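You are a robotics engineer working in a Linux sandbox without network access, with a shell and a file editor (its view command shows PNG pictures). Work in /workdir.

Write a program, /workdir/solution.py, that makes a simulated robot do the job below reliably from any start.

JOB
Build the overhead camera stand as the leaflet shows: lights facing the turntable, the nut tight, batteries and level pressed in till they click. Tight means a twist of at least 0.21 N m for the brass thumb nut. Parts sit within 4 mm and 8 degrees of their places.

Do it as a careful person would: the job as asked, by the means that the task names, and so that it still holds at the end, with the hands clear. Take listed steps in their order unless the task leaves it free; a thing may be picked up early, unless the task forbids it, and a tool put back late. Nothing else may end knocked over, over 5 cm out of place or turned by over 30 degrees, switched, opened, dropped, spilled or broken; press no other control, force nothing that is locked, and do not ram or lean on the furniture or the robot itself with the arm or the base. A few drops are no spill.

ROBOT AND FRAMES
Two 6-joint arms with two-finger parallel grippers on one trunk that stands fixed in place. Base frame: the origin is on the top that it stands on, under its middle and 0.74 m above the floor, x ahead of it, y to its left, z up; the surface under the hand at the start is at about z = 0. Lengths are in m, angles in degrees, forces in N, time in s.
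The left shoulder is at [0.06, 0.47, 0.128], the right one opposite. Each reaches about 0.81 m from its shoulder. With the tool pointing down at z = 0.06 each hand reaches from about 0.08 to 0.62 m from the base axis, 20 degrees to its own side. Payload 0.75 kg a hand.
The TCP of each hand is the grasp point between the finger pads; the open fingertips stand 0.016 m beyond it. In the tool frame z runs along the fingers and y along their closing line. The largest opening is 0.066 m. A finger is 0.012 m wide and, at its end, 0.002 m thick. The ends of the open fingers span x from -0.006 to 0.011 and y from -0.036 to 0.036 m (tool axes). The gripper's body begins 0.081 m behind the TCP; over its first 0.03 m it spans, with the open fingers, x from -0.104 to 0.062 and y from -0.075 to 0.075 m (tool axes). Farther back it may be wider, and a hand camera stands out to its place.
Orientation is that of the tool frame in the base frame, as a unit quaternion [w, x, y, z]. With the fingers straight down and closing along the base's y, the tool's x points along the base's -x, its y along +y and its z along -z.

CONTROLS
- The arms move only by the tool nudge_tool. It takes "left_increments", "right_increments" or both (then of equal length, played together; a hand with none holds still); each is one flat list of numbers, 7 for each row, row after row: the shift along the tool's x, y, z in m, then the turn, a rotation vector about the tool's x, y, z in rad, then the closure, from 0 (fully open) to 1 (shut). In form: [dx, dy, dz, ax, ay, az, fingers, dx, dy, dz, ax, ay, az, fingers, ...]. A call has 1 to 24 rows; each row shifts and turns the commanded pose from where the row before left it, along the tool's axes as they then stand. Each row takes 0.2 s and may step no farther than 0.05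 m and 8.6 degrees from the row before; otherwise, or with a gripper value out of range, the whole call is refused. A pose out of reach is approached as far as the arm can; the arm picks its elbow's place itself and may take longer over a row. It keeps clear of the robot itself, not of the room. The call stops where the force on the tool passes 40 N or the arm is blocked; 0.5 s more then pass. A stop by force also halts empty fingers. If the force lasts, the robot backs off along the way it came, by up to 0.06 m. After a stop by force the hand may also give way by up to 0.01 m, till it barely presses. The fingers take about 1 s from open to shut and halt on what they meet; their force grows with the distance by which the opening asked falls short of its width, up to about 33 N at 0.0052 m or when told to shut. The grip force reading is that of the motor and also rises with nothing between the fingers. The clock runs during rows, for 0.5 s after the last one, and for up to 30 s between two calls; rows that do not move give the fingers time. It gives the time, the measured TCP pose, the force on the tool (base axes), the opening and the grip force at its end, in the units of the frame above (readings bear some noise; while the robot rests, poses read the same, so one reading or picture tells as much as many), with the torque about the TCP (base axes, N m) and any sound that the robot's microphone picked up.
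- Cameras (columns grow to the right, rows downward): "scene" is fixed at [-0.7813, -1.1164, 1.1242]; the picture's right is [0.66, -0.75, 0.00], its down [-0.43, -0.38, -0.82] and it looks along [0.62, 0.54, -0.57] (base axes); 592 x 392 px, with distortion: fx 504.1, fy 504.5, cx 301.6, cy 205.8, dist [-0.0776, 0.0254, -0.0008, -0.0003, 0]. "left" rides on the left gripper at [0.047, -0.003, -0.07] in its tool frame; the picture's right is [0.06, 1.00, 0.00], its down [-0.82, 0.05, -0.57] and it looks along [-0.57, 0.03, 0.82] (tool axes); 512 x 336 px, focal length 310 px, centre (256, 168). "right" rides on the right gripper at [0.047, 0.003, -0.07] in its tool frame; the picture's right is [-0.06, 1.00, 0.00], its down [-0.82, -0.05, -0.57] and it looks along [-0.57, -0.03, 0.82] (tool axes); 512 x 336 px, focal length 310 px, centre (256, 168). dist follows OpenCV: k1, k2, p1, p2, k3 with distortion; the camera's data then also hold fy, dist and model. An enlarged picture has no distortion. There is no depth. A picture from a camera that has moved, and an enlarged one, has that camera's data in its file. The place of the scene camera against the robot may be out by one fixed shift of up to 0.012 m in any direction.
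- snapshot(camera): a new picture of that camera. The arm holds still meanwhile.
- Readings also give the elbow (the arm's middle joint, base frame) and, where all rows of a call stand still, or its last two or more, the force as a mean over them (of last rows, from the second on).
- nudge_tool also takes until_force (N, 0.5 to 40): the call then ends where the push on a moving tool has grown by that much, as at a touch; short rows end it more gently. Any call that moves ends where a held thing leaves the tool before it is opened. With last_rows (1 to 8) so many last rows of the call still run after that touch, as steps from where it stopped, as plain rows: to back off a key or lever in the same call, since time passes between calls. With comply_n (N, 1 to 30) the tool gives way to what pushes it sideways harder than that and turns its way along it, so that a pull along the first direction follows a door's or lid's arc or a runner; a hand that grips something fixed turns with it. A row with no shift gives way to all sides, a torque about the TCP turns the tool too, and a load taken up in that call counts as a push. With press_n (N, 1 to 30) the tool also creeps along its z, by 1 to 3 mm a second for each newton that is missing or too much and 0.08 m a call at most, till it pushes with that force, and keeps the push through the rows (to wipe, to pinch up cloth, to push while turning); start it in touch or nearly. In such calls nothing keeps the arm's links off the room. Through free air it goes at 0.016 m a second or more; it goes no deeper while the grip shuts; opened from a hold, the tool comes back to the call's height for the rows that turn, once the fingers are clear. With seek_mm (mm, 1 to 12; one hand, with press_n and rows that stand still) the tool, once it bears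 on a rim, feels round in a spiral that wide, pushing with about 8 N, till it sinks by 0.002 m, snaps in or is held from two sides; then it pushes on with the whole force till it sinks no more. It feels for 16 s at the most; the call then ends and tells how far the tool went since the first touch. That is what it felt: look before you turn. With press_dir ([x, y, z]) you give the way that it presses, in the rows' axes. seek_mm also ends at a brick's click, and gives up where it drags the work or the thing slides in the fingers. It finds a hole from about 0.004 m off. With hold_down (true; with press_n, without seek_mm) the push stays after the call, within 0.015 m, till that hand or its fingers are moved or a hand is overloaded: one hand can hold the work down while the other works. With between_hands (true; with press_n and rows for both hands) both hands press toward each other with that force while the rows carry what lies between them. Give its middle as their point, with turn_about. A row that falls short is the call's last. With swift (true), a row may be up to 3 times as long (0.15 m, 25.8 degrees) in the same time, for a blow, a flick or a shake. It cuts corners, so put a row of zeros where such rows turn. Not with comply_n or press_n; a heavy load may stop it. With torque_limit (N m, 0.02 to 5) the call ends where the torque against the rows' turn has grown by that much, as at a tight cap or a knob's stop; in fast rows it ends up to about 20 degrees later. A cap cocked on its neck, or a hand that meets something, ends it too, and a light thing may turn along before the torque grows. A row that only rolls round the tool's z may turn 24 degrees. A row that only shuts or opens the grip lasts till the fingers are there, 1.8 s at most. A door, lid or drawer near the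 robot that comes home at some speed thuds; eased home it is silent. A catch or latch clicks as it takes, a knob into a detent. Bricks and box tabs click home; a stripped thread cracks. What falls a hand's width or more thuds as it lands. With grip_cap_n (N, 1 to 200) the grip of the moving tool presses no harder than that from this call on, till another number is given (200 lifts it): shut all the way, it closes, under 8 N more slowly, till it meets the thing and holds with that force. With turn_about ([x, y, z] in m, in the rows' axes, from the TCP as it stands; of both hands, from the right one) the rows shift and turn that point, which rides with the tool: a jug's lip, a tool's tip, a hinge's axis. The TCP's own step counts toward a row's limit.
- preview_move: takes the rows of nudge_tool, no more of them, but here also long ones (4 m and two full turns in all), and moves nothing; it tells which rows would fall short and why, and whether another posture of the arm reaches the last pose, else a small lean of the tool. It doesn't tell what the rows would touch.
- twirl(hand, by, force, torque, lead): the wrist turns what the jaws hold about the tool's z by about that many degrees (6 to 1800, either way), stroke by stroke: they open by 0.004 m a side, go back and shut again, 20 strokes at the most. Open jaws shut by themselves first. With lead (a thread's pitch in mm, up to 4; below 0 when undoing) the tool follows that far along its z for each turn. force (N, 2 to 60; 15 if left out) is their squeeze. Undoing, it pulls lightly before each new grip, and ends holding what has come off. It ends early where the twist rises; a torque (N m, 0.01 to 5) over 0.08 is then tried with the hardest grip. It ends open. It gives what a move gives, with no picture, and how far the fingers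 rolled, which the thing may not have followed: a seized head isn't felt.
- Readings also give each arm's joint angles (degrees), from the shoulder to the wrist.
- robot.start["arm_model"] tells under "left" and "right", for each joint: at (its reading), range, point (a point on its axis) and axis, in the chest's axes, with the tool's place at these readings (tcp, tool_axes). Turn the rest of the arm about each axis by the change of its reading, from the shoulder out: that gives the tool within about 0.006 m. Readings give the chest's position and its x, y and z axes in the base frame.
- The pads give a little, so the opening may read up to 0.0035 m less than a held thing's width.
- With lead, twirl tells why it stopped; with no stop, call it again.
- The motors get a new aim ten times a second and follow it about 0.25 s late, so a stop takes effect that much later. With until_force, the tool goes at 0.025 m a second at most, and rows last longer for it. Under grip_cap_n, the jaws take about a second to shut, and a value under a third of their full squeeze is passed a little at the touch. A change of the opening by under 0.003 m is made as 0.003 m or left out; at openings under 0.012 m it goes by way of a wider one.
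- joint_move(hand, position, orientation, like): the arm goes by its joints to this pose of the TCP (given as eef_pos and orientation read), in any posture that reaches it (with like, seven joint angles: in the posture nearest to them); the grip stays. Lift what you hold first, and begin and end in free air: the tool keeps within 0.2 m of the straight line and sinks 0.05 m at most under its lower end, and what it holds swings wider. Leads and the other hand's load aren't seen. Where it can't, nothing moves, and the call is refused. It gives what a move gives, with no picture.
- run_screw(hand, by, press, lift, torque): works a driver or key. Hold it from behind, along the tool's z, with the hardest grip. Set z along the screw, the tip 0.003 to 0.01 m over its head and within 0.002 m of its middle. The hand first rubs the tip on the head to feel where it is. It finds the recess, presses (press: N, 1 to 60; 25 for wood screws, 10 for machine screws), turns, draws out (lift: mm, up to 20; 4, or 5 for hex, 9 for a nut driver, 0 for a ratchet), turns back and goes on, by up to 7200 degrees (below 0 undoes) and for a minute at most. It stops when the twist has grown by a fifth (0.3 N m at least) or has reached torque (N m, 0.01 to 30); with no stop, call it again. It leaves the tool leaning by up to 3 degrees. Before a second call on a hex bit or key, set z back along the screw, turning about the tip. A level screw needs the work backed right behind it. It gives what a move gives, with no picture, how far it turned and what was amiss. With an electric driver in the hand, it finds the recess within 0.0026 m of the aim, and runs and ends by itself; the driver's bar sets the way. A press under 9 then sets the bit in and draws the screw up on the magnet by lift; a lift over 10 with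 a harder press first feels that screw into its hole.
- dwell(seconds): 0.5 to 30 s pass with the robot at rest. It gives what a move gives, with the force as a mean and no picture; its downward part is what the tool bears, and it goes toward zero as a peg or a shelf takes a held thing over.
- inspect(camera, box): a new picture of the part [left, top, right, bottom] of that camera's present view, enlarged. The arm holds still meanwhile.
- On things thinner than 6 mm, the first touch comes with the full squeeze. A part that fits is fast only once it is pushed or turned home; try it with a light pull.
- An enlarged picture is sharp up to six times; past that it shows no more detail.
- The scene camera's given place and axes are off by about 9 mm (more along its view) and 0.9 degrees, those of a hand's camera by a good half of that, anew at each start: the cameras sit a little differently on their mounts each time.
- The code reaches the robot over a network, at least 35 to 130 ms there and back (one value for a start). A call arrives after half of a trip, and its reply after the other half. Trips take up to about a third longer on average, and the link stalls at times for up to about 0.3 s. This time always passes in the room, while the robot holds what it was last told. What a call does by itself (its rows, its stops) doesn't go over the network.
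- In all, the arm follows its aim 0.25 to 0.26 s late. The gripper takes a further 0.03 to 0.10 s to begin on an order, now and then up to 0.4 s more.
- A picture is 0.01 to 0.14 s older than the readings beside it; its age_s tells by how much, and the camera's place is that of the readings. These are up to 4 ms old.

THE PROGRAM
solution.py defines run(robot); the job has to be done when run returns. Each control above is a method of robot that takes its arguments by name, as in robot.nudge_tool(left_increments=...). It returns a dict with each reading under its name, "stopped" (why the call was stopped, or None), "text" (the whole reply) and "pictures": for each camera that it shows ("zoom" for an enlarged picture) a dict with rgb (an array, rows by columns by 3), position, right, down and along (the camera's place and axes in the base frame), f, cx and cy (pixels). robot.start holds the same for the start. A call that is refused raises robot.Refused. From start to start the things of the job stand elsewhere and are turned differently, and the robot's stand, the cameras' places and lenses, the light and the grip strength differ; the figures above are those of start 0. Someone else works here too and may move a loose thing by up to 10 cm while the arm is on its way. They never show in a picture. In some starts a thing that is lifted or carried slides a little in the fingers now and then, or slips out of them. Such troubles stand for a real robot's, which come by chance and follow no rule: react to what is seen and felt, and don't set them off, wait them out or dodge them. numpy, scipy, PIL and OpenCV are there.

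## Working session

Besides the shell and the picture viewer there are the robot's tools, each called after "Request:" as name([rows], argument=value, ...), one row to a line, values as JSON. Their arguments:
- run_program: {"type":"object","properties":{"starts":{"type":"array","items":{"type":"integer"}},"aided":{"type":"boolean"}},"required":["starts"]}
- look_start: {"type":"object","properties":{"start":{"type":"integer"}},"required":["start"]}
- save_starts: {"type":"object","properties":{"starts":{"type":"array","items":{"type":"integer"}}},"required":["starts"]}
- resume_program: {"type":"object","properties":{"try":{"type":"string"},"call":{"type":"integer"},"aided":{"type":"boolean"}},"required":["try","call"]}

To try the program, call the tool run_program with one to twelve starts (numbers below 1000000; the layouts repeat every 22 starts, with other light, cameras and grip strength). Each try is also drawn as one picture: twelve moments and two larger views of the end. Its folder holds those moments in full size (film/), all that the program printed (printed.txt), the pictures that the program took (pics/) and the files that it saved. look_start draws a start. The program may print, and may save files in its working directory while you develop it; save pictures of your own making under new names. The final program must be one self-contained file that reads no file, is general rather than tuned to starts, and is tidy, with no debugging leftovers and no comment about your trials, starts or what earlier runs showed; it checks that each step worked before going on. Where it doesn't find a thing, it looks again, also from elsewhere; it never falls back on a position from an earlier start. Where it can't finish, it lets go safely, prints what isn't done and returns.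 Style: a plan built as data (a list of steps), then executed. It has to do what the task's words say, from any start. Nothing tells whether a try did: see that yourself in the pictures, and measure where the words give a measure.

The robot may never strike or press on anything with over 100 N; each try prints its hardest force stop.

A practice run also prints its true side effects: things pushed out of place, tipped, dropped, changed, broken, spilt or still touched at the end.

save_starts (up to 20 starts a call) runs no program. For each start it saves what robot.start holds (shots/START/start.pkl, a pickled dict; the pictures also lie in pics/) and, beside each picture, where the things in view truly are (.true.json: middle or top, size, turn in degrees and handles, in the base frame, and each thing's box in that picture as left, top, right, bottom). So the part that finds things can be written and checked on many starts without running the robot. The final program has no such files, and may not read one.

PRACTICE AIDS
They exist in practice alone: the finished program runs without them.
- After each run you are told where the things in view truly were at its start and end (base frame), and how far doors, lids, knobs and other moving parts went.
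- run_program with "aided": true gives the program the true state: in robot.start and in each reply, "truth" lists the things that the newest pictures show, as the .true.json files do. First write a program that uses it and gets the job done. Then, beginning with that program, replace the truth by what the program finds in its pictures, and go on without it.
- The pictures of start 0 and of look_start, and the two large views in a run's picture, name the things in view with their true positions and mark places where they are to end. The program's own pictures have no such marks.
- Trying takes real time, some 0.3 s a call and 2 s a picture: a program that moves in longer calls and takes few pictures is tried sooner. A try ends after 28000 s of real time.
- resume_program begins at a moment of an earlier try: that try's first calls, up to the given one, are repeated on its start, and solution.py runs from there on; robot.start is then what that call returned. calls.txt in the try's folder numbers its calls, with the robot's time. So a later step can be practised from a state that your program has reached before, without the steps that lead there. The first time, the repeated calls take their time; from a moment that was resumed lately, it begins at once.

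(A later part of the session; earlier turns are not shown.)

```bash
cd /workdir; cat src/h_find.py src/i_route.py
```

```text
# ---------------------------------------------------------------- finding things by their colours and outlines

FACES_DOWN = np.array([np.eye(4), *turn("x", [90, 180, 270]), *turn("y", [90, 270])])
SPOT_HEIGHT = 12


def likelihood(tones, paints):
    return sum(np.exp(-0.5 * np.sum(((tones - mean) / width) ** 2, -1)) / (15.7 * np.prod(width)) for mean, width in paints)


class Evidence:
    """What the colours of a picture, at half its size, say for a thing and against the scene as far as it is known."""

    def __init__(self, cell, picture, without=()):
        self.picture, self.eye = picture, picture.eye.world()
        small = np.log(cv2.resize(picture.rgb.astype(np.float32), None, fx=0.5, fy=0.5, interpolation=cv2.INTER_AREA) + 10)
        self.tones = (small @ [[1 / 3, 1, -0.5], [1 / 3, 0, 1], [1 / 3, -1, -0.5]] - picture.arm.table_tone).astype(np.float32)
        self.depth, self.known = np.full((2, *small.shape[:2]), [[[FAR]], [[1e9]]], np.float32)
        self.add(*cell.fixtures[0], [BEIGE])
        for shape, pose in cell.fixtures[1:] + list(cell.feet.values()):
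            self.add(shape, pose)
        for shape, frame in picture.bodies:
            self.add(shape, frame.world())
        for thing in cell.things:
            if thing not in without:
                self.explain(thing)

    def add(self, shape, pose, paints=None):
        """Puts a shape into the known scene. Without paints, it may show any colour."""
        camera, (rows, columns) = inverse(pose) @ self.eye, self.depth.shape
        corners = carry(inverse(camera), shape.corners)
        if corners[:, 2].max() < 0:
            return
        ends = self.picture.project(corners) / 2 if corners[:, 2].min() > 1 else np.array([[0, 0], [columns, rows]])
        (left, top), (right, bottom) = np.clip([ends.min(0), ends.max(0) + 1], 0, [columns, rows]).astype(int)
        pixels = grid(range(top, bottom), range(left, right))
        rays = FAR * self.picture.rays(2 * pixels[:, ::-1] + 0.5) @ camera[:3, :3].T
        depth = FAR * shape.meets(np.broadcast_to(camera[:3, 3], rays.shape), rays)
        nearer = depth < self.depth[top:bottom, left:right].ravel()
        at = tuple(pixels[nearer].astype(int).T)
        self.depth[at], self.known[at] = depth[nearer], likelihood(self.tones[at], paints) if paints else 1e9

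    def explain(self, thing):
        self.add(thing.shape, thing.world(), None if thing.kind is LEAFLET else thing.kind.paints)

    def odds(self, paints):
        """For each pixel, from 1 where only the paints account for it to -1 where only the known scene does."""
        own = likelihood(self.tones, paints)
        return np.where(self.known < 1e9, (own - self.known) / (own + self.known + 0.3), 0).astype(np.float32)

    def lookup(self, ahead):
        """For points in the camera's frame: their pixels, and whether they are in sight."""
        pixels = self.picture.project(ahead)
        column, row = np.moveaxis((np.clip(pixels, 0, self.picture.size - 2) / 2 + 0.25).astype(int), -1, 0)
        return (row, column), self.picture.shows(pixels) & (ahead[..., 2] > 10) & (ahead[..., 2] < self.depth[row, column] + 6)

    def at(self, points):
        return self.lookup(carry(inverse(self.eye), points))


def table_points(cell, pitch, height):
    """A grid of points that high over the table and the things on it."""
    x0, x1, y0, y1 = cell.table
    points = np.stack(np.meshgrid(np.arange(x0, x1, pitch), np.arange(y0, y1, pitch), 300.0, indexing="ij"), -1)[:, :, 0]
    starts, fall = points.reshape(-1, 3), np.ones(points.size // 3)
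    for thing in cell.things:
        back = inverse(thing.world())
        fall = np.minimum(fall, thing.shape.meets(carry(back, starts), np.broadcast_to(-300 * back[:3, 2], starts.shape)))
    return points + (height - 300 * fall.reshape(*points.shape[:2], 1)) * UP


def spots(cell, kind, evidence, height):
    """The places on the table where a kind's colours show most, unaccounted for."""
    points, heat, count = table_points(cell, 5, height), 0, 1
    for each in evidence:
        pixels, shown = each.at(points)
        heat, count = heat + shown * np.maximum(each.odds(kind.paints)[pixels], -0.1), count + shown
    heat = cv2.GaussianBlur(heat / np.sqrt(count), (0, 0), np.median(kind.shape.high - kind.shape.low) / 15,
                            borderType=cv2.BORDER_CONSTANT)
    while heat.max() > 0.08:
        spot = points[np.unravel_index(np.argmax(heat), heat.shape)]
        yield spot
        heat[np.linalg.norm(points - spot, axis=-1) < kind.shape.reach + 20] = 0


class Silhouette:
    """Rates poses of a thing and all that it carries by the evidence that they cover."""

    def __init__(self, family, evidence):
        self.layers = []
        for each in evidence:
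            for thing in family:
                local, (points, areas) = inverse(family[0].world()) @ thing.world(), thing.shape.patches
                odds = cv2.GaussianBlur(each.odds(thing.kind.paints), (0, 0), 1)
                self.layers.append((each, odds, carry(local, points), areas @ local[:3, :3].T))

    def rate(self, poses):
        """For each pose, the area in its favour less the area against it, and all the area in sight."""
        score = total = 0
        for each, odds, points, areas in self.layers:
            seen_from = inverse(each.eye) @ poses
            pixels, shown = each.lookup(carry(seen_from, points))
            facing = shown * np.maximum(unit(inverse(seen_from)[:, :3, 3] - points.mean(0)) @ areas.T, 0)
            score, total = score + np.sum(facing * odds[pixels], 1), total + facing.sum(1)
        return score, total

    def climb(self, poses, middle, doubt, brood=36):
        """Improves each pose by ever smaller random steps about its middle, and drops the hopeless ones."""
        def stepped(poses, steps):
            centres = shift(*carry(poses, middle).T)
            return centres @ motion(steps) @ inverse(centres) @ poses

        rng = np.random.default_rng(0)
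        for round_ in range(15):
            steps = 0.8 ** round_ * np.array(doubt) * rng.standard_normal((len(poses), brood, 6))
            scores = self.rate(stepped(np.repeat(poses, brood, 0), steps.reshape(-1, 6)))[0].reshape(-1, brood)
            poses = stepped(poses, np.take_along_axis(steps, np.argsort(-scores, 1)[:, :4, None], 1).mean(1))
            poses = poses[scores.max(1) >= scores.max() - (1 - round_ / 18) * abs(scores.max())]
        return poses[np.argsort(-self.rate(poses)[0])]


def angle_between(poses, other):
    return gap_between(poses, other)[1]


def lean_between(poses, other):
    return np.arccos(np.clip(poses[:, 2, :3] @ other[2, :3], -1, 1)) / DEG


def distinct(kind, poses, angle):
    """Leaves out the poses that are, by the given measure of angle, much the same as an earlier one."""
    kept = []
    for pose in poses:
        if all(angle(pose @ kind.twins, other).min() > 20 for other in kept):
            kept.append(pose)
    return kept


def come_to_rest(cell, kind, pose):
    """A measured pose and its doubt, corrected by knowing that a thing lies flat where it very nearly does."""
    up = pose[2, :3]
    if len(kind.twins) >= 12 and abs(up[2]) < 0.9:
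        pose = pose @ turn("z", -np.arctan2(up[0], up[1]) / DEG)
    upmost = max(np.vstack([pose.T[:3, :3], -pose.T[:3, :3]]), key=lambda axis: axis[2])
    middle = shift(*carry(pose, kind.shape.middle))
    level = middle @ motion(np.r_[0, 0, 0, np.cross(upmost, UP) / DEG]) @ inverse(middle) @ pose
    lowest = carry(level, kind.shape.edges.point)[:, 2].min()
    for floor in (0, cell.base.pose[2, 3] + PLATE_TOP):
        if upmost[2] > np.cos(4 * DEG) and abs(lowest - floor) < 4:
            return shift(z=floor - lowest) @ level, LOOSE
    return pose, (2.5, 2.5, 1.5, 2, 2, 2)


def all_round(rests, step):
    return np.array([turn("z", yaw) @ rest for rest in rests for yaw in range(0, 360, step)]).reshape(-1, 4, 4)


def standing(kind):
    """First guesses at how a thing stands when it is laid out: batteries lie flat, the leaflet faces the robot."""
    if kind is LEAFLET:
        return shift(*grid((-60, 0), (-130, 0, 130)).T) @ kind.resting(turn("z", -90))
    return all_round([kind.resting(LYING if kind is BATTERY else np.eye(4))], 45)


def unrest(cell, thing):
    """How far a thing floats over all that might bear it, or is sunk into it."""
    others = cell.obstacles(cell.arms[0], cell.family(thing), alone=True) + [cell.feet[cell.arms[0]]]
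    return abs(room_between([(Cloud(thing.shape.edges.point, 0), thing.world()[None])], others, np.array([20.0]))[0])


def by_colour(cell, thing, evidence, guesses, tumbled):
    """Poses near the guesses in which a thing covers its colours: as they stand, and if it has tumbled, also aslant."""
    silhouette, wide, found = Silhouette(cell.family(thing), evidence), min(0.4 * thing.shape.reach + 4, 50), []
    for doubt in [(wide, wide, 0, 0, 0, 16)] + tumbled * [(wide, wide, wide / 2, 15, 15, 25)]:
        poses = silhouette.climb(guesses, thing.shape.middle, doubt)
        score, total = silhouette.rate(poses)
        found += distinct(thing.kind, poses[(score > 0.75 * score[0]) & (score > 0.2 * total + 40)], angle_between)[:6]
    return found


def locate(cell, thing, evidence, spot, guesses, need, tumbled=False):
    """Fits a thing near a spot, from each of the guesses and from where it last rested; a tumbled one may lie anyhow.

    Tells whether it is there: the pictures have to bear out the share need of its edges.
    """
    family, shape = cell.family(thing), thing.shape
    around = spot + 0.7 * shape.reach * turn("z", np.arange(0, 360, 30))[:, :3, 0]
    evidence = sorted(evidence, key=lambda each: -each.at(around)[1].sum() - 6 * each.at(spot)[1])[:4]
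    floors = [0, spot[2] - SPOT_HEIGHT] if tumbled and spot[2] > SPOT_HEIGHT + 6 else [0]
    poses = by_colour(cell, thing, evidence, np.concatenate([shift(*spot[:2], z) @ guesses for z in floors]), tumbled)
    if thing.rested_near(spot):
        poses.append(thing.rested)
    wanted = family + [each for each in cell.near(spot, 100 + shape.reach) if each not in family]
    sightings = cell.sightings([each.picture for each in evidence], wanted)
    frames, size = doubted_frames(sightings), 1.5 + shape.reach / 40
    before = [frame.pose for frame in frames]
    outcomes = [(0, before, NOWHERE)]
    for pose in poses:
        for frame, was in zip(frames, before):
            frame.pose = was
        thing.lie_at(pose, (size, size, 2, 5, 5, 5) if tumbled else (size, size, 0.3, 0.3, 0.3, 4))
        search(thing, sightings, 250)
        refine(sightings, (4, 3))
        for each in evidence if tumbled else ():
            search(each.picture.eye.parent, [s for s in sightings if s.picture is each.picture], 150)
        refine(sightings, (3, 2.5, 2))
        support, seen = np.transpose([support_of(each, sightings) for each in family])
        demand = need + tumbled * 0.03 * max(unrest(cell, thing) - 2.5, 0)
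        outcomes.append(((support - demand) @ seen, [frame.pose for frame in frames], thing.pose))
    merit, poses, pose = max(outcomes, key=lambda outcome: outcome[0])
    for frame, now in zip(frames, poses):
        frame.pose = now
    thing.lie_at(*(come_to_rest(cell, thing.kind, pose) if tumbled else (pose, LOOSE)))
    if merit > 0 and (tumbled or lean(pose) > 45):
        thing.twins = thing.kind.twins
    return merit > 0


def locate_standing(cell, thing, evidence):
    """Looks through the evidence for a thing as it is laid out. Tells whether it was found."""
    likely = list(islice(spots(cell, thing.kind, evidence, min(thing.shape.middle[2], 15)), 4))
    return any(locate(cell, thing, evidence, spot, standing(thing.kind), need) for need in (0.78, 0.64) for spot in likely)


def least_seen(cell, evidence, centre, width):
    """A cluster of places, about width from centre or less, that the pictures have shown least."""
    points = table_points(cell, 25, 12)
    hope = 1 / (1 + (np.linalg.norm((points - centre)[..., :2], axis=-1) / width) ** 4)
    for each in evidence:
        hope *= np.where(each.at(points)[1], 0.1, 1)
    middle = points[np.unravel_index(np.argmax(cv2.GaussianBlur(hope, (0, 0), 3)), hope.shape)]
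    hope *= np.linalg.norm(points - middle, axis=-1) < 150
    return points.reshape(-1, 3)[np.argsort(-hope.ravel())[:30]]


def find(cell, thing, centre, width, evidence=()):
    """Searches the table for a thing, outward from centre, and measures from close by how it lies."""
    kind, family, evidence, tried = thing.kind, cell.family(thing), list(evidence), []
    rests, size = distinct(kind, [kind.resting(rest) for rest in FACES_DOWN], lean_between), kind.shape.reach
    guesses, need = (all_round(rests, 90), 0.58) if kind.tumbles else (standing(kind), 0.64)
    for attempt in range(28):
        tried = [] if attempt in (1, 14) else tried
        fresh = (spot for spot in islice(spots(cell, kind, evidence, SPOT_HEIGHT), 6)
                 if all(np.linalg.norm(spot - other) > size + 10 for other in tried))
        spot, pictures = next(fresh, None) if len(evidence) > 1 else None, []
        if not evidence and thing.rested_near(centre):
            spot = carry(thing.rested, kind.shape.middle)
        if spot is None:
            points = least_seen(cell, evidence, centre, width)
            pictures += filter(None, [cell.observe(cell.free_arms(), points, (), 700, heights=(50, 75), distances=(330, 430))])
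            centre = centre if pictures else (centre + cell.base.middle()) / 2
        else:
            tried.append(spot)
            points = spot + grid((-12, 12), (-12, 12), (4, 16))
            for _ in range(3):
                pictures += filter(None, [cell.observe(cell.free_arms(), points, pictures, 3.5 * size + 110,
                                                       heights=(35, 50, 65), distances=(200 + size, 290 + size))])
        close = [Evidence(cell, picture, family) for picture in pictures]
        if spot is not None and close and locate(cell, thing, close, spot, guesses, need, kind.tumbles):
            return
        evidence += close
    raise Failure(f"the {thing.name} is nowhere to be seen")
# ---------------------------------------------------------------- choosing hands, grips and ways to pass a thing on

RELAY_COST, HANDOVER_COST = 4.0, 5.0
LOWEST_POINTS = np.vstack([solid.high for solid in HAND.solids] + [solid.low for solid in HAND.solids])
AIR_PLACES = shift(x=[250, 200, 300], z=[260, 340, 340])
AIR_TURNS = np.array([np.eye(4), *turn("x", [-90, -45, 45, 90]), *turn("y", [-90, -45, 45, 90])])
Move = namedtuple("Move", "arm grip width to pose")


def opening(width):
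    return np.minimum(width + 13, WIDEST)


def reach_cost(arm, hands, lift):
    """How awkward each hand pose is, with its way in along the fingers and its way up."""
    cost = np.full(hands.shape[:-2], np.inf)
    fine = (hands[..., 2, 2] < 0.15) & ((hands[..., 2, :3] @ LOWEST_POINTS.T).min(-1) + hands[..., 2, 3] > 8)
    hands = hands[fine]
    joints = arm.kinematics.solve(np.array([hands, hands @ shift(z=-STAND_OFF), shift(z=lift) @ hands]))
    leeway = np.where(np.ptp(joints, axis=0).max(-1) < 60, arm.leeway(joints).min(0), 0)
    stretch = np.maximum(np.linalg.norm(hands[:, :2, 3] - arm.kinematics.shoulder[:2], axis=1) - 500, 0)
    awkward = ((180 - lean(hands)) / 45) ** 2 + (joints[0, :, 3] / 70) ** 2 + (stretch / 130) ** 2
    cost[fine] = np.where(leeway > 3, awkward + 12 / np.maximum(leeway, 1), np.inf)
    return cost


class Stations:
    """Poses of a thing, with the cost of holding it there for each pose, arm, twin and grip."""

    def __init__(self, route, poses, lift):
        self.route, self.poses, self.lift, self.checked = route, poses, lift, set()
        self.cost = np.array([[reach_cost(arm, self.hands(index), lift) for arm in route.cell.arms]
                              for index in range(len(poses))], np.float32).reshape(-1, 2, *route.holds.shape[:2])

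    def hands(self, index):
        return self.poses[index] @ self.route.holds

    def check(self, index, with_other_arm=False):
        """Adds what is in the way at one station to its costs. Tells whether that was new."""
        if index in self.checked:
            return False
        self.checked.add(index)
        cell, thing = self.route.cell, self.route.thing
        for arm, cost in zip(cell.arms, self.cost[index]):
            obstacles = cell.obstacles(arm, [thing], alone=not with_other_arm)
            itself = [(thing.shape, self.poses[index])]
            for up, back, width, there in ((0, 0, 0, itself), (0, STAND_OFF / 2, 0, itself), (0, STAND_OFF, WIDEST, []),
                                           (self.lift / 2, 0, 0, []), (self.lift, 0, 0, [])):
                fine = np.nonzero(np.isfinite(cost))
                hands = shift(z=up) @ self.hands(index)[fine] @ shift(z=-back)
                gaps = opening(np.maximum(thing.kind.widths[fine[1]], width))
                room = cell.room(arm, arm.kinematics.solve(hands), gaps, obstacles + there, enough=12)
                cost[fine] += np.where(room > 1, 0.6 * (1 - room / 12) ** 2, np.inf)
            cost += cell.aversion(self.hands(index))
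        return True


class Route:
    """The cheapest chain of grips that takes a thing to a pose, if need be by the table or from hand to hand."""

    def __init__(self, cell, thing, goal, lift, keep_grip):
        self.cell, self.thing = cell, thing
        self.grips, self.holder, self.keep_grip = thing.kind.grips.copy(), cell.holder(thing), keep_grip
        if keep_grip:
            distance, angle = gap_between(thing.twins[:, None] @ self.grips, inverse(thing.pose))
            twin, self.present = np.unravel_index(np.argmin(distance + angle), distance.shape)
            thing.turn_over(thing.twins[twin])
            self.grips[self.present] = inverse(thing.pose)
        self.holds = thing.twins[:, None] @ self.grips
        self.seat = Stations(self, goal[None], lift)
        self.seat.check(0)
        self.table = self.air = self.clash = None

    def first_costs(self):
        """The cost of starting with each arm, twin and grip."""
        cost = np.full(self.seat.cost.shape[1:], np.inf)
        if self.keep_grip:
            cost[self.cell.arms.index(self.holder), 0, self.present] = 0
            return cost
        start = Stations(self, self.thing.world()[None], 0 if self.holder else self.cell.lift_for(self.thing))
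        if self.holder:
            start.cost[0, self.cell.arms.index(self.holder)] = np.inf
        start.check(0, with_other_arm=bool(self.holder))
        return start.cost[0] + self.thing.kind.grip_costs

    def table_poses(self):
        """Ways to set the thing down on free spots, spread over the part of the table that the arms share best."""
        cell, kind, (x0, x1, y0, y1) = self.cell, self.thing.kind, self.cell.table
        spots = grid(np.arange(x0 + 60, x1 - 60, 30), np.arange(max(y0 + 60, -480), min(y1 - 60, 480), 30))
        poses = shift(*spots.T)[:, None] @ all_round(kind.rests, 45)
        obstacles = cell.obstacles(cell.arms[0], [self.thing], alone=True)[1:] + [cell.feet[cell.arms[0]]]
        room = room_between([(kind.cloud, poses.reshape(-1, 4, 4))], obstacles, np.full(poses.size // 16, 35.0))
        room = room.reshape(poses.shape[:2])
        farthest = np.max([np.linalg.norm(spots - arm.kinematics.shoulder[:2], axis=1) for arm in cell.arms], 0)
        chosen = []
        for index in np.argsort(farthest - 4 * room.max(1, initial=0)):
            if np.any(room[index] > 14) and np.all(np.linalg.norm(spots[chosen] - spots[index], axis=1) > 70):
                chosen.append(index)
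        return poses[chosen[:14]][room[chosen[:14]] > 14]

    def add_relays(self):
        self.table = Stations(self, self.table_poses(), LIFT)
        self.table.cost[lean(self.table.poses) > 45] += 1
        poses = AIR_PLACES[:, None, None] @ turn("z", np.arange(0, 360, 45))[:, None] @ AIR_TURNS
        self.air = Stations(self, poses.reshape(-1, 4, 4) @ shift(*-self.thing.shape.middle), 0)
        distance = np.linalg.norm(carry(self.grips, PAD)[:, None, None] - carry(self.holds, PAD), axis=-1)
        apart = np.einsum("gi,thi->gth", self.grips[:, :3, 2], self.holds[..., :3, 2]) < 0.4
        crossed = np.abs(np.einsum("gi,thi->gth", self.grips[:, :3, 1], self.holds[..., :3, 1])) < 0.3
        self.clash = np.where(apart & (crossed | (distance > 20)), 0, np.inf).astype(np.float32)
        self.cleared = set()

    def check_clash(self, grip):
        """Rules out the second hand's grips that would meet the first hand. Tells whether that was new."""
        if grip in self.cleared:
            return False
        self.cleared.add(grip)
        fine, widths = np.nonzero(np.isfinite(self.clash[grip])), self.thing.kind.widths
        second = [(cloud, self.holds[fine]) for cloud in HAND_CLOUDS] + [
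            (cloud, self.holds[fine] @ shift(y=side * opening(widths[fine[1]]) / 2))
            for side in FINGERS for cloud in FINGER_CLOUDS[side]]
        first = [(HAND, self.grips[grip])] + [
            (FINGERS[side], self.grips[grip] @ shift(y=side * widths[grip] / 2)) for side in FINGERS]
        room = room_between(second, first, np.full(len(fine[0]), 16.0))
        self.clash[grip][fine] = np.where(room > 7, 1 - room / 16, np.inf)
        return True

    def taking(self, stations, rest):
        return stations.cost + (rest + self.thing.kind.grip_costs).astype(np.float32)[:, None]

    def onward(self, rest):
        """Given the cost still to come for each arm and grip: that of going by each table and air station first."""
        by_table = self.table.cost.min(2) + self.taking(self.table, rest).min((1, 2, 3), keepdims=True)[:, 0] + RELAY_COST
        by_air = self.air.cost[:, :, 0] + HANDOVER_COST
        for giver in (0, 1):
            taking = self.taking(self.air, rest)[:, 1 - giver].reshape(len(by_air), -1)
            best = np.argsort(taking, 1)[:, :60]
            both = self.clash.reshape(len(self.grips), -1)[:, best] + np.take_along_axis(taking, best, 1)
            by_air[:, giver] += both.min(2).T
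        return {"table": (self.table, by_table), "air": (self.air, by_air)}

    def chain(self, first):
        """The cheapest moves by the costs known so far, each as (arm, twin, grip, to, stations, index)."""
        levels = [{"seat": (self.seat, self.seat.cost.min(2))}]
        rests = [self.seat.cost[0].min(1)]
        for _ in range(2 if self.table else 0):
            levels.append({**levels[0], **self.onward(rests[-1])})
            rests.append(np.concatenate([cost for _, cost in levels[-1].values()]).min(0))
        total, moves = first + rests.pop()[:, None], []
        if np.isinf(total).all():
            raise Trouble(f"no way to take the {self.thing.name} to its place")
        while True:
            (arm, twin, grip), ways = np.unravel_index(np.argmin(total), total.shape), levels.pop()
            to = min(ways, key=lambda name: ways[name][1][:, arm, grip].min(initial=np.inf))
            stations, index = ways[to][0], np.argmin(ways[to][1][:, arm, grip])
            moves.append((arm, twin, grip, to, stations, index))
            if to == "seat":
                return moves
            total = self.taking(stations, rests.pop())[index]
            if to == "air":
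                total[arm], total[1 - arm] = np.inf, total[1 - arm] + self.clash[grip]

    def best(self):
        """The next move: which arm holds the thing how, and where it takes it."""
        first, direct = self.first_costs(), self.seat.cost[0].min(1)[:, None]
        if not (first + direct).min() < first.min() + direct.min() + RELAY_COST:
            self.add_relays()
        moves = self.chain(first)
        while any([stations.check(index) | (to == "air" and self.check_clash(grip))
                   for _, _, grip, to, stations, index in moves]):
            moves = self.chain(first)
        (arm, twin, grip, to, stations, index), thing = moves[0], self.thing
        pose = stations.poses[index] @ thing.twins[0 if to == "air" else np.argmin(stations.cost[index, arm, :, grip])]
        return Move(self.cell.arms[arm], self.holds[twin, grip], thing.kind.widths[grip], to, pose)
```

```bash
cd /workdir; cat src/k_skills.py src/m_mend.py src/p_plan.py src/q_run.py
```

```text
# ---------------------------------------------------------------- taking, passing on and setting down


class Missing(Trouble):
    """A thing isn't where it was thought to be."""

    def __init__(self, thing):
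        super().__init__(f"the {thing.name} is not where it was")
        self.thing = thing


def belied(thing, sightings, least):
    support, seen = support_of(thing, sightings)
    return support < least and seen > 60


def confirm(cell, pictures, things, point):
    """Fits the things, with what they stand on and what is near the point; they have to be there."""
    wanted = {frame for thing in things + cell.near(point, 60) for frame in thing.lineage() if isinstance(frame, Thing)}
    sightings = cell.see(pictures, wanted, [each for thing in things for each in thing.lineage()[::-1]
                                            if each in wanted and not each.built])
    poor = [each for thing in things if belied(thing, sightings, 0.65) for each in thing.lineage()[::-1] if each in wanted]
    if poor:
        sightings = cell.see(pictures, wanted, poor)
    for thing in things:
        if belied(thing, sightings, 0.48):
            raise Missing(thing)
    for thing in wanted:
        if not thing.built:
            thing.expected = thing.pose


def examine(cell, thing):
    """Fits a thing to fresh pictures from two sides; it has to be there."""
    points, pictures = carry(thing.world(), thing.shape.patches[0][::5]), []
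    for _ in range(2):
        pictures += filter(None, [cell.observe(cell.free_arms(), points, pictures, 2.6 * thing.shape.reach + 90)])
    confirm(cell, pictures + [cell.shoot(arm) for arm in cell.arms if arm.held is thing], [thing], thing.middle())


def close_view(cell, arm, thing):
    return cell.shoot(arm, thing.middle(), 2.6 * thing.shape.reach + 60)


def close_in(arm, start, end):
    """Brings the open fingers round a thing, in another run if they stop too far off. Gives what they miss by."""
    for tries_left in (2, 1, 0):
        arm.run_in(start, end)
        miss = step_of(inverse(end) @ arm.frame.pose)
        if np.all(np.abs(miss[:3]) < [1.8, 1.5, 2.2]) or not tries_left:
            return miss
        arm.learn(0.7)
        arm.glide(start)


def take(cell, move, thing):
    """Grips a thing and lifts it, or takes it over from the other hand."""
    arm, grip, giver = move.arm, move.grip, cell.holder(thing)

    def short(distance):
        return thing.world() @ grip @ shift(z=-distance)

    cell.shunned.append(short(0))
    if arm.gap < WIDEST - 3:
        arm.set_jaws(WIDEST)
    cell.travel(arm, arm.kinematics.solve(short(STAND_OFF)))
    confirm(cell, [close_view(cell, arm, thing)], [thing], thing.middle())
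    arm.set_jaws(opening(move.width))
    points = carry(inverse(grip), thing.shape.edges.point)
    entry = min(21 - points[np.abs(points[:, 0] - PAD[0]) < 22, 2].min(), 35)
    arm.settle(short(entry + 15), short(entry), PAD, 1.2)
    confirm(cell, [cell.shoot(arm)], [thing], thing.middle())
    miss, lift = close_in(arm, short(entry + 15), short(0)), cell.lift_for(thing)
    if not giver and np.ptp(carry(thing.world(), thing.shape.corners)[:, 2]) < 8:
        arm.glide(shift(z=-3.5) @ arm.goal_pose(), 2)
    arm.set_jaws(0)
    if not max(move.width - 4.5, 0.5) < arm.gap < move.width + 2:
        let_go(arm, opening(move.width))
        if not giver:
            cell.lose(thing)
        raise Trouble(f"the fingers didn't close on the {thing.name}")
    grip, thing.rested = grip @ motion(miss * [1, 0, 1, 0, 1, 0]), thing.world()
    arm.held, arm.held_gap, thing.built = thing, arm.gap, False
    thing.anchor(inverse(grip), spread(IN_HAND, grip @ shift(*PAD)), arm.frame)
    if giver:
        let_go(giver, giver.gap + 14)
    else:
        arm.glide(shift(z=lift) @ arm.goal_pose(), 6)


def let_go(arm, gap):
    """Opens the fingers and draws them back."""
    arm.held = None
    arm.relax()
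    arm.set_jaws(gap)
    arm.glide(arm.goal_pose() @ shift(z=-STAND_OFF))


def set_down(cell, arm, pose):
    """Stands the held thing on the table."""
    thing = arm.held

    def over(height):
        return shift(z=height) @ pose @ inverse(thing.pose)

    cell.travel(arm, arm.kinematics.solve(over(40)))
    confirm(cell, [cell.shoot(arm)], [thing], thing.middle())
    arm.settle(over(30), over(10), PAD, 1.5)
    arm.run_in(over(30), over(-2.5))
    thing.lie_at(shift(*(thing.middle() - carry(pose, thing.shape.middle))[:2]) @ pose)
    let_go(arm, arm.gap + 14)
    confirm(cell, [close_view(cell, arm, thing)], [thing], thing.middle())


def bring(cell, thing, goal, lift):
    """Gets a thing into a hand that can put it at goal. Gives that arm."""
    for _ in range(5):
        if not cell.holder(thing):
            take(cell, Route(cell, thing, goal, lift, False).best(), thing)
        move = Route(cell, thing, goal, lift, True).best()
        if move.to == "seat":
            thing.turn_over(inverse(move.pose) @ goal)
            return move.arm
        if move.to == "table":
            set_down(cell, move.arm, move.pose)
        else:
            cell.travel(move.arm, move.arm.kinematics.solve(move.pose @ inverse(thing.pose)))
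            take(cell, Route(cell, thing, goal, lift, False).best(), thing)
    raise Trouble(f"no grip that takes the {thing.name} to its place")


# ---------------------------------------------------------------- putting a part into its seat


class Fitting:
    """One hand lowers its part into a seat while the other hand's camera watches.

    The seat's mouth lies that much higher; a catch or thread begins at the height catch.
    """

    def __init__(self, cell, arm, seat, mouth, catch):
        self.cell, self.arm, self.thing, self.seat, self.mouth, self.catch = cell, arm, arm.held, seat, mouth, catch
        self.watching, self.inside = False, max(mouth - 6, catch - 3)

    def over(self, height):
        """The hand's pose with the part that high over its seat."""
        return shift(z=height) @ self.seat.world() @ inverse(self.thing.pose)

    def offset(self):
        return step_of(inverse(self.seat.world()) @ self.thing.world())

    def mating_points(self):
        """Points on the part's lower end and on the rim that it goes into."""
        radius = np.linalg.norm(self.thing.shape.corners[:, :2], axis=1).max() + 8
        own = self.thing.shape.edges.point
        own = own[(own[:, 2] < 25 + max(self.mouth - self.offset()[2], 0)) & (np.linalg.norm(own[:, :2], axis=1) < 60)]
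        rim = carry(inverse(self.seat.pose), self.seat.parent.shape.edges.point)
        rim = rim[(np.linalg.norm(rim[:, :2], axis=1) < radius) & (rim[:, 2] > self.mouth - 15)]
        return np.vstack([carry(frame.world(), points[np.linspace(0, len(points) - 1, 24).astype(int)])
                          for frame, points in ((self.thing, own), (self.seat, rim))])

    def look(self):
        """Measures the part against its seat from three sides."""
        cell, observer, points = self.cell, self.arm.peer, self.mating_points()
        field = 1.5 * self.thing.shape.reach + 140
        pictures = [cell.shoot(observer, points.mean(0), field)] if self.watching else []
        hands = [self.over(0), self.over(0) @ shift(z=-STAND_OFF), self.over(self.mouth + 30)] if self.arm.held else []
        course = list(map(self.arm.joints_for, hands))
        for _ in range(2 - len(pictures)):
            pictures += filter(None, [cell.observe([observer], points, pictures, field, course=course)])
        self.watching = bool(pictures)
        confirm(cell, pictures + [cell.shoot(self.arm)], [self.thing, self.seat.parent], points.mean(0))

    def line_up(self):
        """Rehearses the way down, ending just over the mouth, until it leads to the mouth's middle."""
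        start, tip = self.mouth + 22, self.thing.pose[:3, 3]
        self.arm.settle(self.over(start), self.over(self.mouth + 8), tip, 1.5)
        for _ in range(3):
            before = self.offset()
            self.look()
            sure = np.linalg.norm((self.offset() - before)[:3]) < 3
            self.arm.settle(self.over(start), self.over(self.mouth + (4 if sure else 6)), tip, 0.6, 5)
            if sure:
                return

    def wiggle(self, height):
        """Circles a little with a light push, so that the part finds its way in."""
        around = turn("z", np.arange(0, 721, 45))[:, :3, 0] * (3.5 * np.sin(np.linspace(0, np.pi, 17)) ** 0.7)[:, None]
        self.arm.move(self.arm.joints_for(shift(*around.T) @ self.over(height)))

    def enter(self):
        """Gets the part's lower end into the mouth."""
        inside, clicks = self.inside, self.arm.clicks
        self.cell.travel(self.arm, self.arm.kinematics.solve(self.over(self.mouth + 30)))
        for _ in range(5):
            self.line_up()
            self.arm.run_in(self.over(self.mouth + 22), self.over(inside))
            if self.offset()[2] > self.mouth - 3:
                self.wiggle(inside)
            self.look()
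            offset = self.offset()
            if self.arm.clicks > clicks or offset[2] < self.mouth - min(2.5, self.mouth / 4) and np.linalg.norm(offset[:2]) < 2:
                return
            self.arm.glide(shift(z=self.mouth + 22 - inside) @ self.arm.goal_pose())
        raise Trouble(f"the {self.thing.name} doesn't go in")

    def lower(self):
        """Goes on down to the seat or the catch, unless the part sticks before."""
        height, catch = self.inside, self.catch
        while height > catch - 2:
            height = max(height - 8, catch - 2)
            self.arm.glide(self.over(height), 4)
            if self.offset()[2] > max(height, catch) + 3.5:
                self.wiggle(height)
            if self.offset()[2] > max(height, catch) + 6:
                return

    def release(self):
        """Lets go and looks where the part has come to lie."""
        high, low = max(self.offset()[2], self.catch), max(min(self.offset()[2], self.catch), 0)
        doubt = spread((0.8, 0.8, 1.5 + (high - low) / 2, 3, 3, 2))
        self.thing.anchor(self.seat.pose @ shift(z=(high + low) / 2), doubt, self.seat.parent)
        let_go(self.arm, self.arm.gap + 12)
        self.look()


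def push_home(cell, thing, height):
    """Presses on the middle of a thing's top with an edge of the shut fingers; it stands that high over its place."""
    top, choices = thing.world() @ shift(z=thing.shape.high[2]), []
    for arm, (sense, edge) in product(cell.arms, TIP_EDGES.items()):
        hands = top @ all_round(DOWN @ turn("y", sense * np.array([10, 20, 32])) @ shift(*-edge), 30)
        room = cell.room(arm, arm.kinematics.solve(hands), 0, cell.obstacles(arm, [thing], alone=True), enough=10)
        costs = reach_cost(arm, hands, LIFT) + cell.aversion(hands) + np.where(room > 3, -room / 10, np.inf)
        choices += [(cost, arm, edge, hand) for cost, hand in zip(costs, hands)]
    cost, arm, edge, hand = min(choices, key=lambda choice: choice[0])
    if np.isinf(cost):
        raise Trouble(f"no hand can press the {thing.name}")
    hold = inverse(thing.world()) @ hand
    cell.shunned.append(hand)

    def over(height):
        return shift(z=height) @ thing.world() @ hold

    cell.travel(arm, arm.kinematics.solve(over(LIFT)))
    confirm(cell, [close_view(cell, arm, thing)], [thing], thing.middle())
    arm.set_jaws(0)
    arm.settle(over(22), over(5), edge, 0.8)
    arm.run_in(over(22), over(-1.5))
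    arm.press(edge)
    sunk = np.clip((carry(over(0), edge) - carry(arm.frame.pose, edge))[2] + 3, 0, height)
    thing.anchor(thing.pose @ shift(z=-sunk), spread((0.8, 0.8, 1 + height / 3, 1.5, 1.5, 2)), thing.parent)
    arm.glide(shift(z=LIFT) @ arm.goal_pose())
    examine(cell, thing)
# ---------------------------------------------------------------- mending what went wrong

SLID_IN_HAND = (7, 0.5, 7, 1.5, 18, 1.5)


def withdraw(cell, arm):
    """Takes a hand out of a tight place, upward or along its fingers, whichever leaves more room."""
    arm.strain = np.zeros(6)
    if not arm.held and arm.closure == 1:
        arm.set_jaws(arm.gap + 12)
    obstacles, share = cell.obstacles(arm), np.linspace(0, 1, 7)
    ways = [shift(z=up * share) @ arm.goal_pose() @ shift(z=-back * share) for up, back in ((55, 0), (0, 50), (35, 35))]
    rooms = [cell.room(arm, arm.joints_for(way), arm.gap, obstacles, arm.held) for way in ways]
    if rooms[0][0] < 15:
        worth = [room.sum() - 200 * (arm.leeway(arm.joints_for(way[-1])) < -2) for room, way in zip(rooms, ways)]
        arm.glide(ways[np.argmax(worth)][-1])


def lay_aside(cell, arm):
    """Lets go of the held thing, turned as it is, just over the nearest free place on the table."""
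    thing, hand, (x0, x1, y0, y1) = arm.held, arm.frame.pose, cell.table
    points = np.vstack([carry(hand, np.vstack([LOWEST_POINTS, TIP])), carry(thing.world(), thing.kind.cloud.points)])
    places = grid(np.arange(x0 + 80, x1 - 80, 25), np.arange(y0 + 80, y1 - 80, 25), [6 - points[:, 2].min()])
    moves = places - [*thing.middle()[:2], 0]
    hands = shift(*moves[np.argsort(np.linalg.norm(moves, axis=1))].T) @ hand
    hands = hands[np.isfinite(reach_cost(arm, shift(z=10) @ hands, LIFT))]
    hands = hands[cell.room(arm, arm.kinematics.solve(hands), arm.gap + 14, cell.obstacles(arm)[1:], thing, 25) > 24]
    if len(hands):
        cell.travel(arm, arm.kinematics.solve(shift(z=LIFT) @ hands[0]))
        arm.follow(arm.line(arm.goal_pose(), hands[0], 5), until_force=TOUCH)
    thing.rested = thing.world()
    cell.lose(thing)
    let_go(arm, arm.gap + 14)


def check_grip(cell, arm):
    """Finds out whether a hand still holds its thing."""
    arm.send([arm.aim] * 3)
    arm.held_gap = arm.gap
    if arm.gap < 1:
        cell.lose(arm.held)
        arm.held = None


def retrace(cell, thing):
    """Looks again for a thing that seemed to be missing, and first for what it stands on."""
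    arm = cell.holder(thing)
    if arm:
        pad = inverse(thing.pose) @ shift(*PAD)
        thing.anchor(thing.pose, spread(SLID_IN_HAND, pad), arm.frame)
        try:
            examine(cell, thing)
            thing.anchor(thing.pose, spread(IN_HAND, inverse(thing.pose) @ shift(*PAD)), arm.frame)
        except Missing:
            lay_aside(cell, arm)
        return
    try:
        for each in thing.lineage()[::-1]:
            examine(cell, each)
    except Missing as missing:
        cell.lose(missing.thing)


def mend(cell, trouble, suspect):
    """Frees the hands after a trouble and finds out where everything is. A suspect thing is measured afresh."""
    for arm in cell.arms:
        if arm.held:
            check_grip(cell, arm)
    for arm in cell.arms:
        withdraw(cell, arm)
    if isinstance(trouble, Missing) and trouble.thing not in cell.lost:
        retrace(cell, trouble.thing)
    if suspect and cell.holder(suspect):
        lay_aside(cell, cell.holder(suspect))
    elif suspect and suspect not in cell.lost:
        cell.lose(suspect)
    for thing, place in list(cell.lost.items()):
        find(cell, thing, place, 110)
        del cell.lost[thing]
# ---------------------------------------------------------------- the plan

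# A part goes to its seat on an earlier part. It meets the seat's mouth, and then a catch or thread, that much higher.
# A light sits loosely on its post, and tips back under a battery's weight.
Step = namedtuple("Step", "title kind on seat mouth finish catch tips", defaults=[None, 0, None])
TIPS_BACK = shift(z=-18) @ turn("x", 5.5) @ shift(z=18)
PLAN = [
    Step("turntable", TURNTABLE, "base", shift(*PIN, 11), 8),
    Step("white card", WHITE_CARD, "base", shift(-72, 52.5, 11) @ turn("z", 35), 14),
    Step("black card", BLACK_CARD, "base", shift(72, 52.5, 11) @ turn("z", -35), 14),
    Step("left post", POST, "base", shift(-125, -27.5, 11), 25),
    Step("right post", POST, "base", shift(125, -27.5, 11), 25),
    Step("left light", LIGHT, "left post", shift(z=64) @ turn("z", -90), 16),
    Step("right light", LIGHT, "right post", shift(z=64) @ turn("z", 90), 16),
    Step("left diffuser", DIFFUSER, "left light", shift(0, 15.9, 5.2), 45),
    Step("right diffuser", DIFFUSER, "right light", shift(0, 15.9, 5.2), 45),
    Step("left battery", BATTERY, "left light", shift(0, -23.5, 12), 24, "click", 8, TIPS_BACK),
    Step("right battery", BATTERY, "right light", shift(0, -23.5, 12), 24, "click", 8, TIPS_BACK),
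    Step("column", COLUMN, "base", shift(0, 77.5, 11), 50),
    Step("arm", BRACKET, "column", shift(z=161.5) @ turn("z", 180), 26),
    Step("nut", NUT, "column", shift(z=173.5), 13.5, "tighten", 6.5),
    Step("camera", CAMERA, "arm", shift(0, 105, -10), 22),
    Step("level", LEVEL, "arm", shift(0, 50, 12), 5, "click", 3),
]
# ---------------------------------------------------------------- carrying the plan out

MOST_TROUBLES, MOST_PUSHES = 12, 3


class Job:
    def __init__(self, robot):
        self.cell, self.parts = Cell(robot), {}
        self.clicks_before, self.pushes = Counter(), Counter()

    def undone(self):
        return [step for step in PLAN if step.title not in self.parts or not self.parts[step.title].built]

    def seat_of(self, step):
        return Frame(step.seat, None, self.cell.base if step.on == "base" else self.parts[step.on])

    def part_for(self, step):
        """Of two like parts, a step takes the one on the side of its seat."""
        if step.title not in self.parts:
            side = (self.seat_of(step).world() - self.cell.base.world() @ shift(*PIN))[1, 3]
            spare = [thing for thing in self.cell.things if thing.kind is step.kind and thing not in self.parts.values()]
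            self.parts[step.title] = max(spare, key=lambda thing: side * thing.middle()[1])
        return self.parts[step.title]

    def height_in_seat(self, step):
        """How high a step's part stands over its place; infinite if it isn't in line with it, or still held."""
        thing, seat = self.part_for(step), self.seat_of(step).world()
        twin = thing.twins[np.argmin(angle_between(thing.world() @ thing.twins, seat))]
        offset = step_of(inverse(seat) @ thing.world() @ twin)
        turned = np.linalg.norm(offset[3:5] if len(thing.twins) >= 12 else offset[3:])
        if self.cell.holder(thing) or np.linalg.norm(offset[:2]) > 3 or turned > 9 or offset[2] < -9:
            return np.inf
        thing.turn_over(twin)
        return max(offset[2], 0)

    def clicks(self):
        return sum(arm.clicks for arm in self.cell.arms)

    def put_in(self, step):
        cell, seat = self.cell, self.seat_of(step)
        arm = bring(cell, self.part_for(step), seat.world(), step.mouth + 30)
        fitting = Fitting(cell, arm, seat, step.mouth, step.catch)
        cell.shunned.append(fitting.over(0))
        self.clicks_before[step.title], self.pushes[step.title] = self.clicks(), 0
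        fitting.enter()
        fitting.lower()
        if step.tips is not None:
            seat.parent.pose = seat.parent.expected @ step.tips
        fitting.release()

    def click_in(self, step):
        """Pushes a part till it is heard to click, or till it is all the way down and stays so without a sound."""
        while True:
            height, pushes = self.height_in_seat(step), self.pushes[step.title]
            if height < 2.5 if self.clicks() > self.clicks_before[step.title] else height < 0.6 and pushes >= 2:
                return
            if pushes == MOST_PUSHES or height > step.mouth:
                raise Trouble(f"the {step.title} doesn't click in")
            self.pushes[step.title] += 1
            push_home(self.cell, self.part_for(step), height)

    def carry_out(self, step):
        """Does what is left to do of a step, and checks that its part then sits in its place."""
        thing, on = self.part_for(step), self.seat_of(step).parent
        if self.height_in_seat(step) > step.catch + 2 or self.pushes[step.title] == MOST_PUSHES:
            self.put_in(step)
        height = self.height_in_seat(step)
        if height > (max(step.mouth - 6, step.catch + 1.5) if step.finish == "click" else step.catch + 2):
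            raise Trouble(f"the {step.title} didn't stay in its seat")
        pose = inverse(on.world()) @ thing.world()
        thing.anchor(shift(z=max((step.seat - pose)[2, 3], 0)) @ pose, spread(SEATED), on)
        if step.finish == "tighten":
            tighten(self.cell, thing, step.seat)
        if step.finish == "click":
            self.click_in(step)
        if self.height_in_seat(step) > 2.5:
            raise Trouble(f"the {step.title} isn't down in its seat")
        thing.built, thing.doubt = True, spread(SEATED)
        thing.expected = step.seat @ turn("z", heading(inverse(step.seat) @ thing.pose) * (len(thing.twins) >= 12))

    def inspect(self):
        """Looks the finished stand over."""
        for step in PLAN:
            if step.kind in (TURNTABLE, WHITE_CARD, BLACK_CARD, DIFFUSER, BATTERY, CAMERA, LEVEL):
                examine(self.cell, self.parts[step.title])

    def work(self):
        """Goes through the plan, mending what goes wrong on the way."""
        trouble, troubles = None, Counter()
        while max(troubles.values(), default=0) <= MOST_TROUBLES:
            try:
                if trouble:
                    stubborn = self.undone() and troubles[len(self.undone())] % 4 == 3
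                    mend(self.cell, trouble, self.part_for(self.undone()[0]) if stubborn else None)
                trouble = None
                while self.undone():
                    self.carry_out(self.undone()[0])
                    self.cell.shunned = []
                return self.inspect()
            except (Trouble, self.cell.robot.Refused) as caught:
                print("Trouble:", caught)
                trouble = caught
                troubles[len(self.undone())] += 1
        raise Failure(f"too many troubles, the last: {trouble}")

    def stand_clear(self):
        """Puts down what the hands still hold and parks them."""
        for arm in self.cell.arms:
            try:
                withdraw(self.cell, arm)
                if arm.held:
                    lay_aside(self.cell, arm)
                self.cell.travel(arm, PARKED)
            except (Trouble, self.cell.robot.Refused) as trouble:
                print("Trouble:", trouble)


def run(robot):
    job = Job(robot)
    try:
        survey(job.cell)
        job.work()
    except (Failure, Trouble, robot.Refused) as failure:
        print("Giving up:", failure)
    job.stand_clear()
    left = [step.title for step in job.undone()]
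    print("Not done: " + ", ".join(left) if left else "The camera stand is built.")
```

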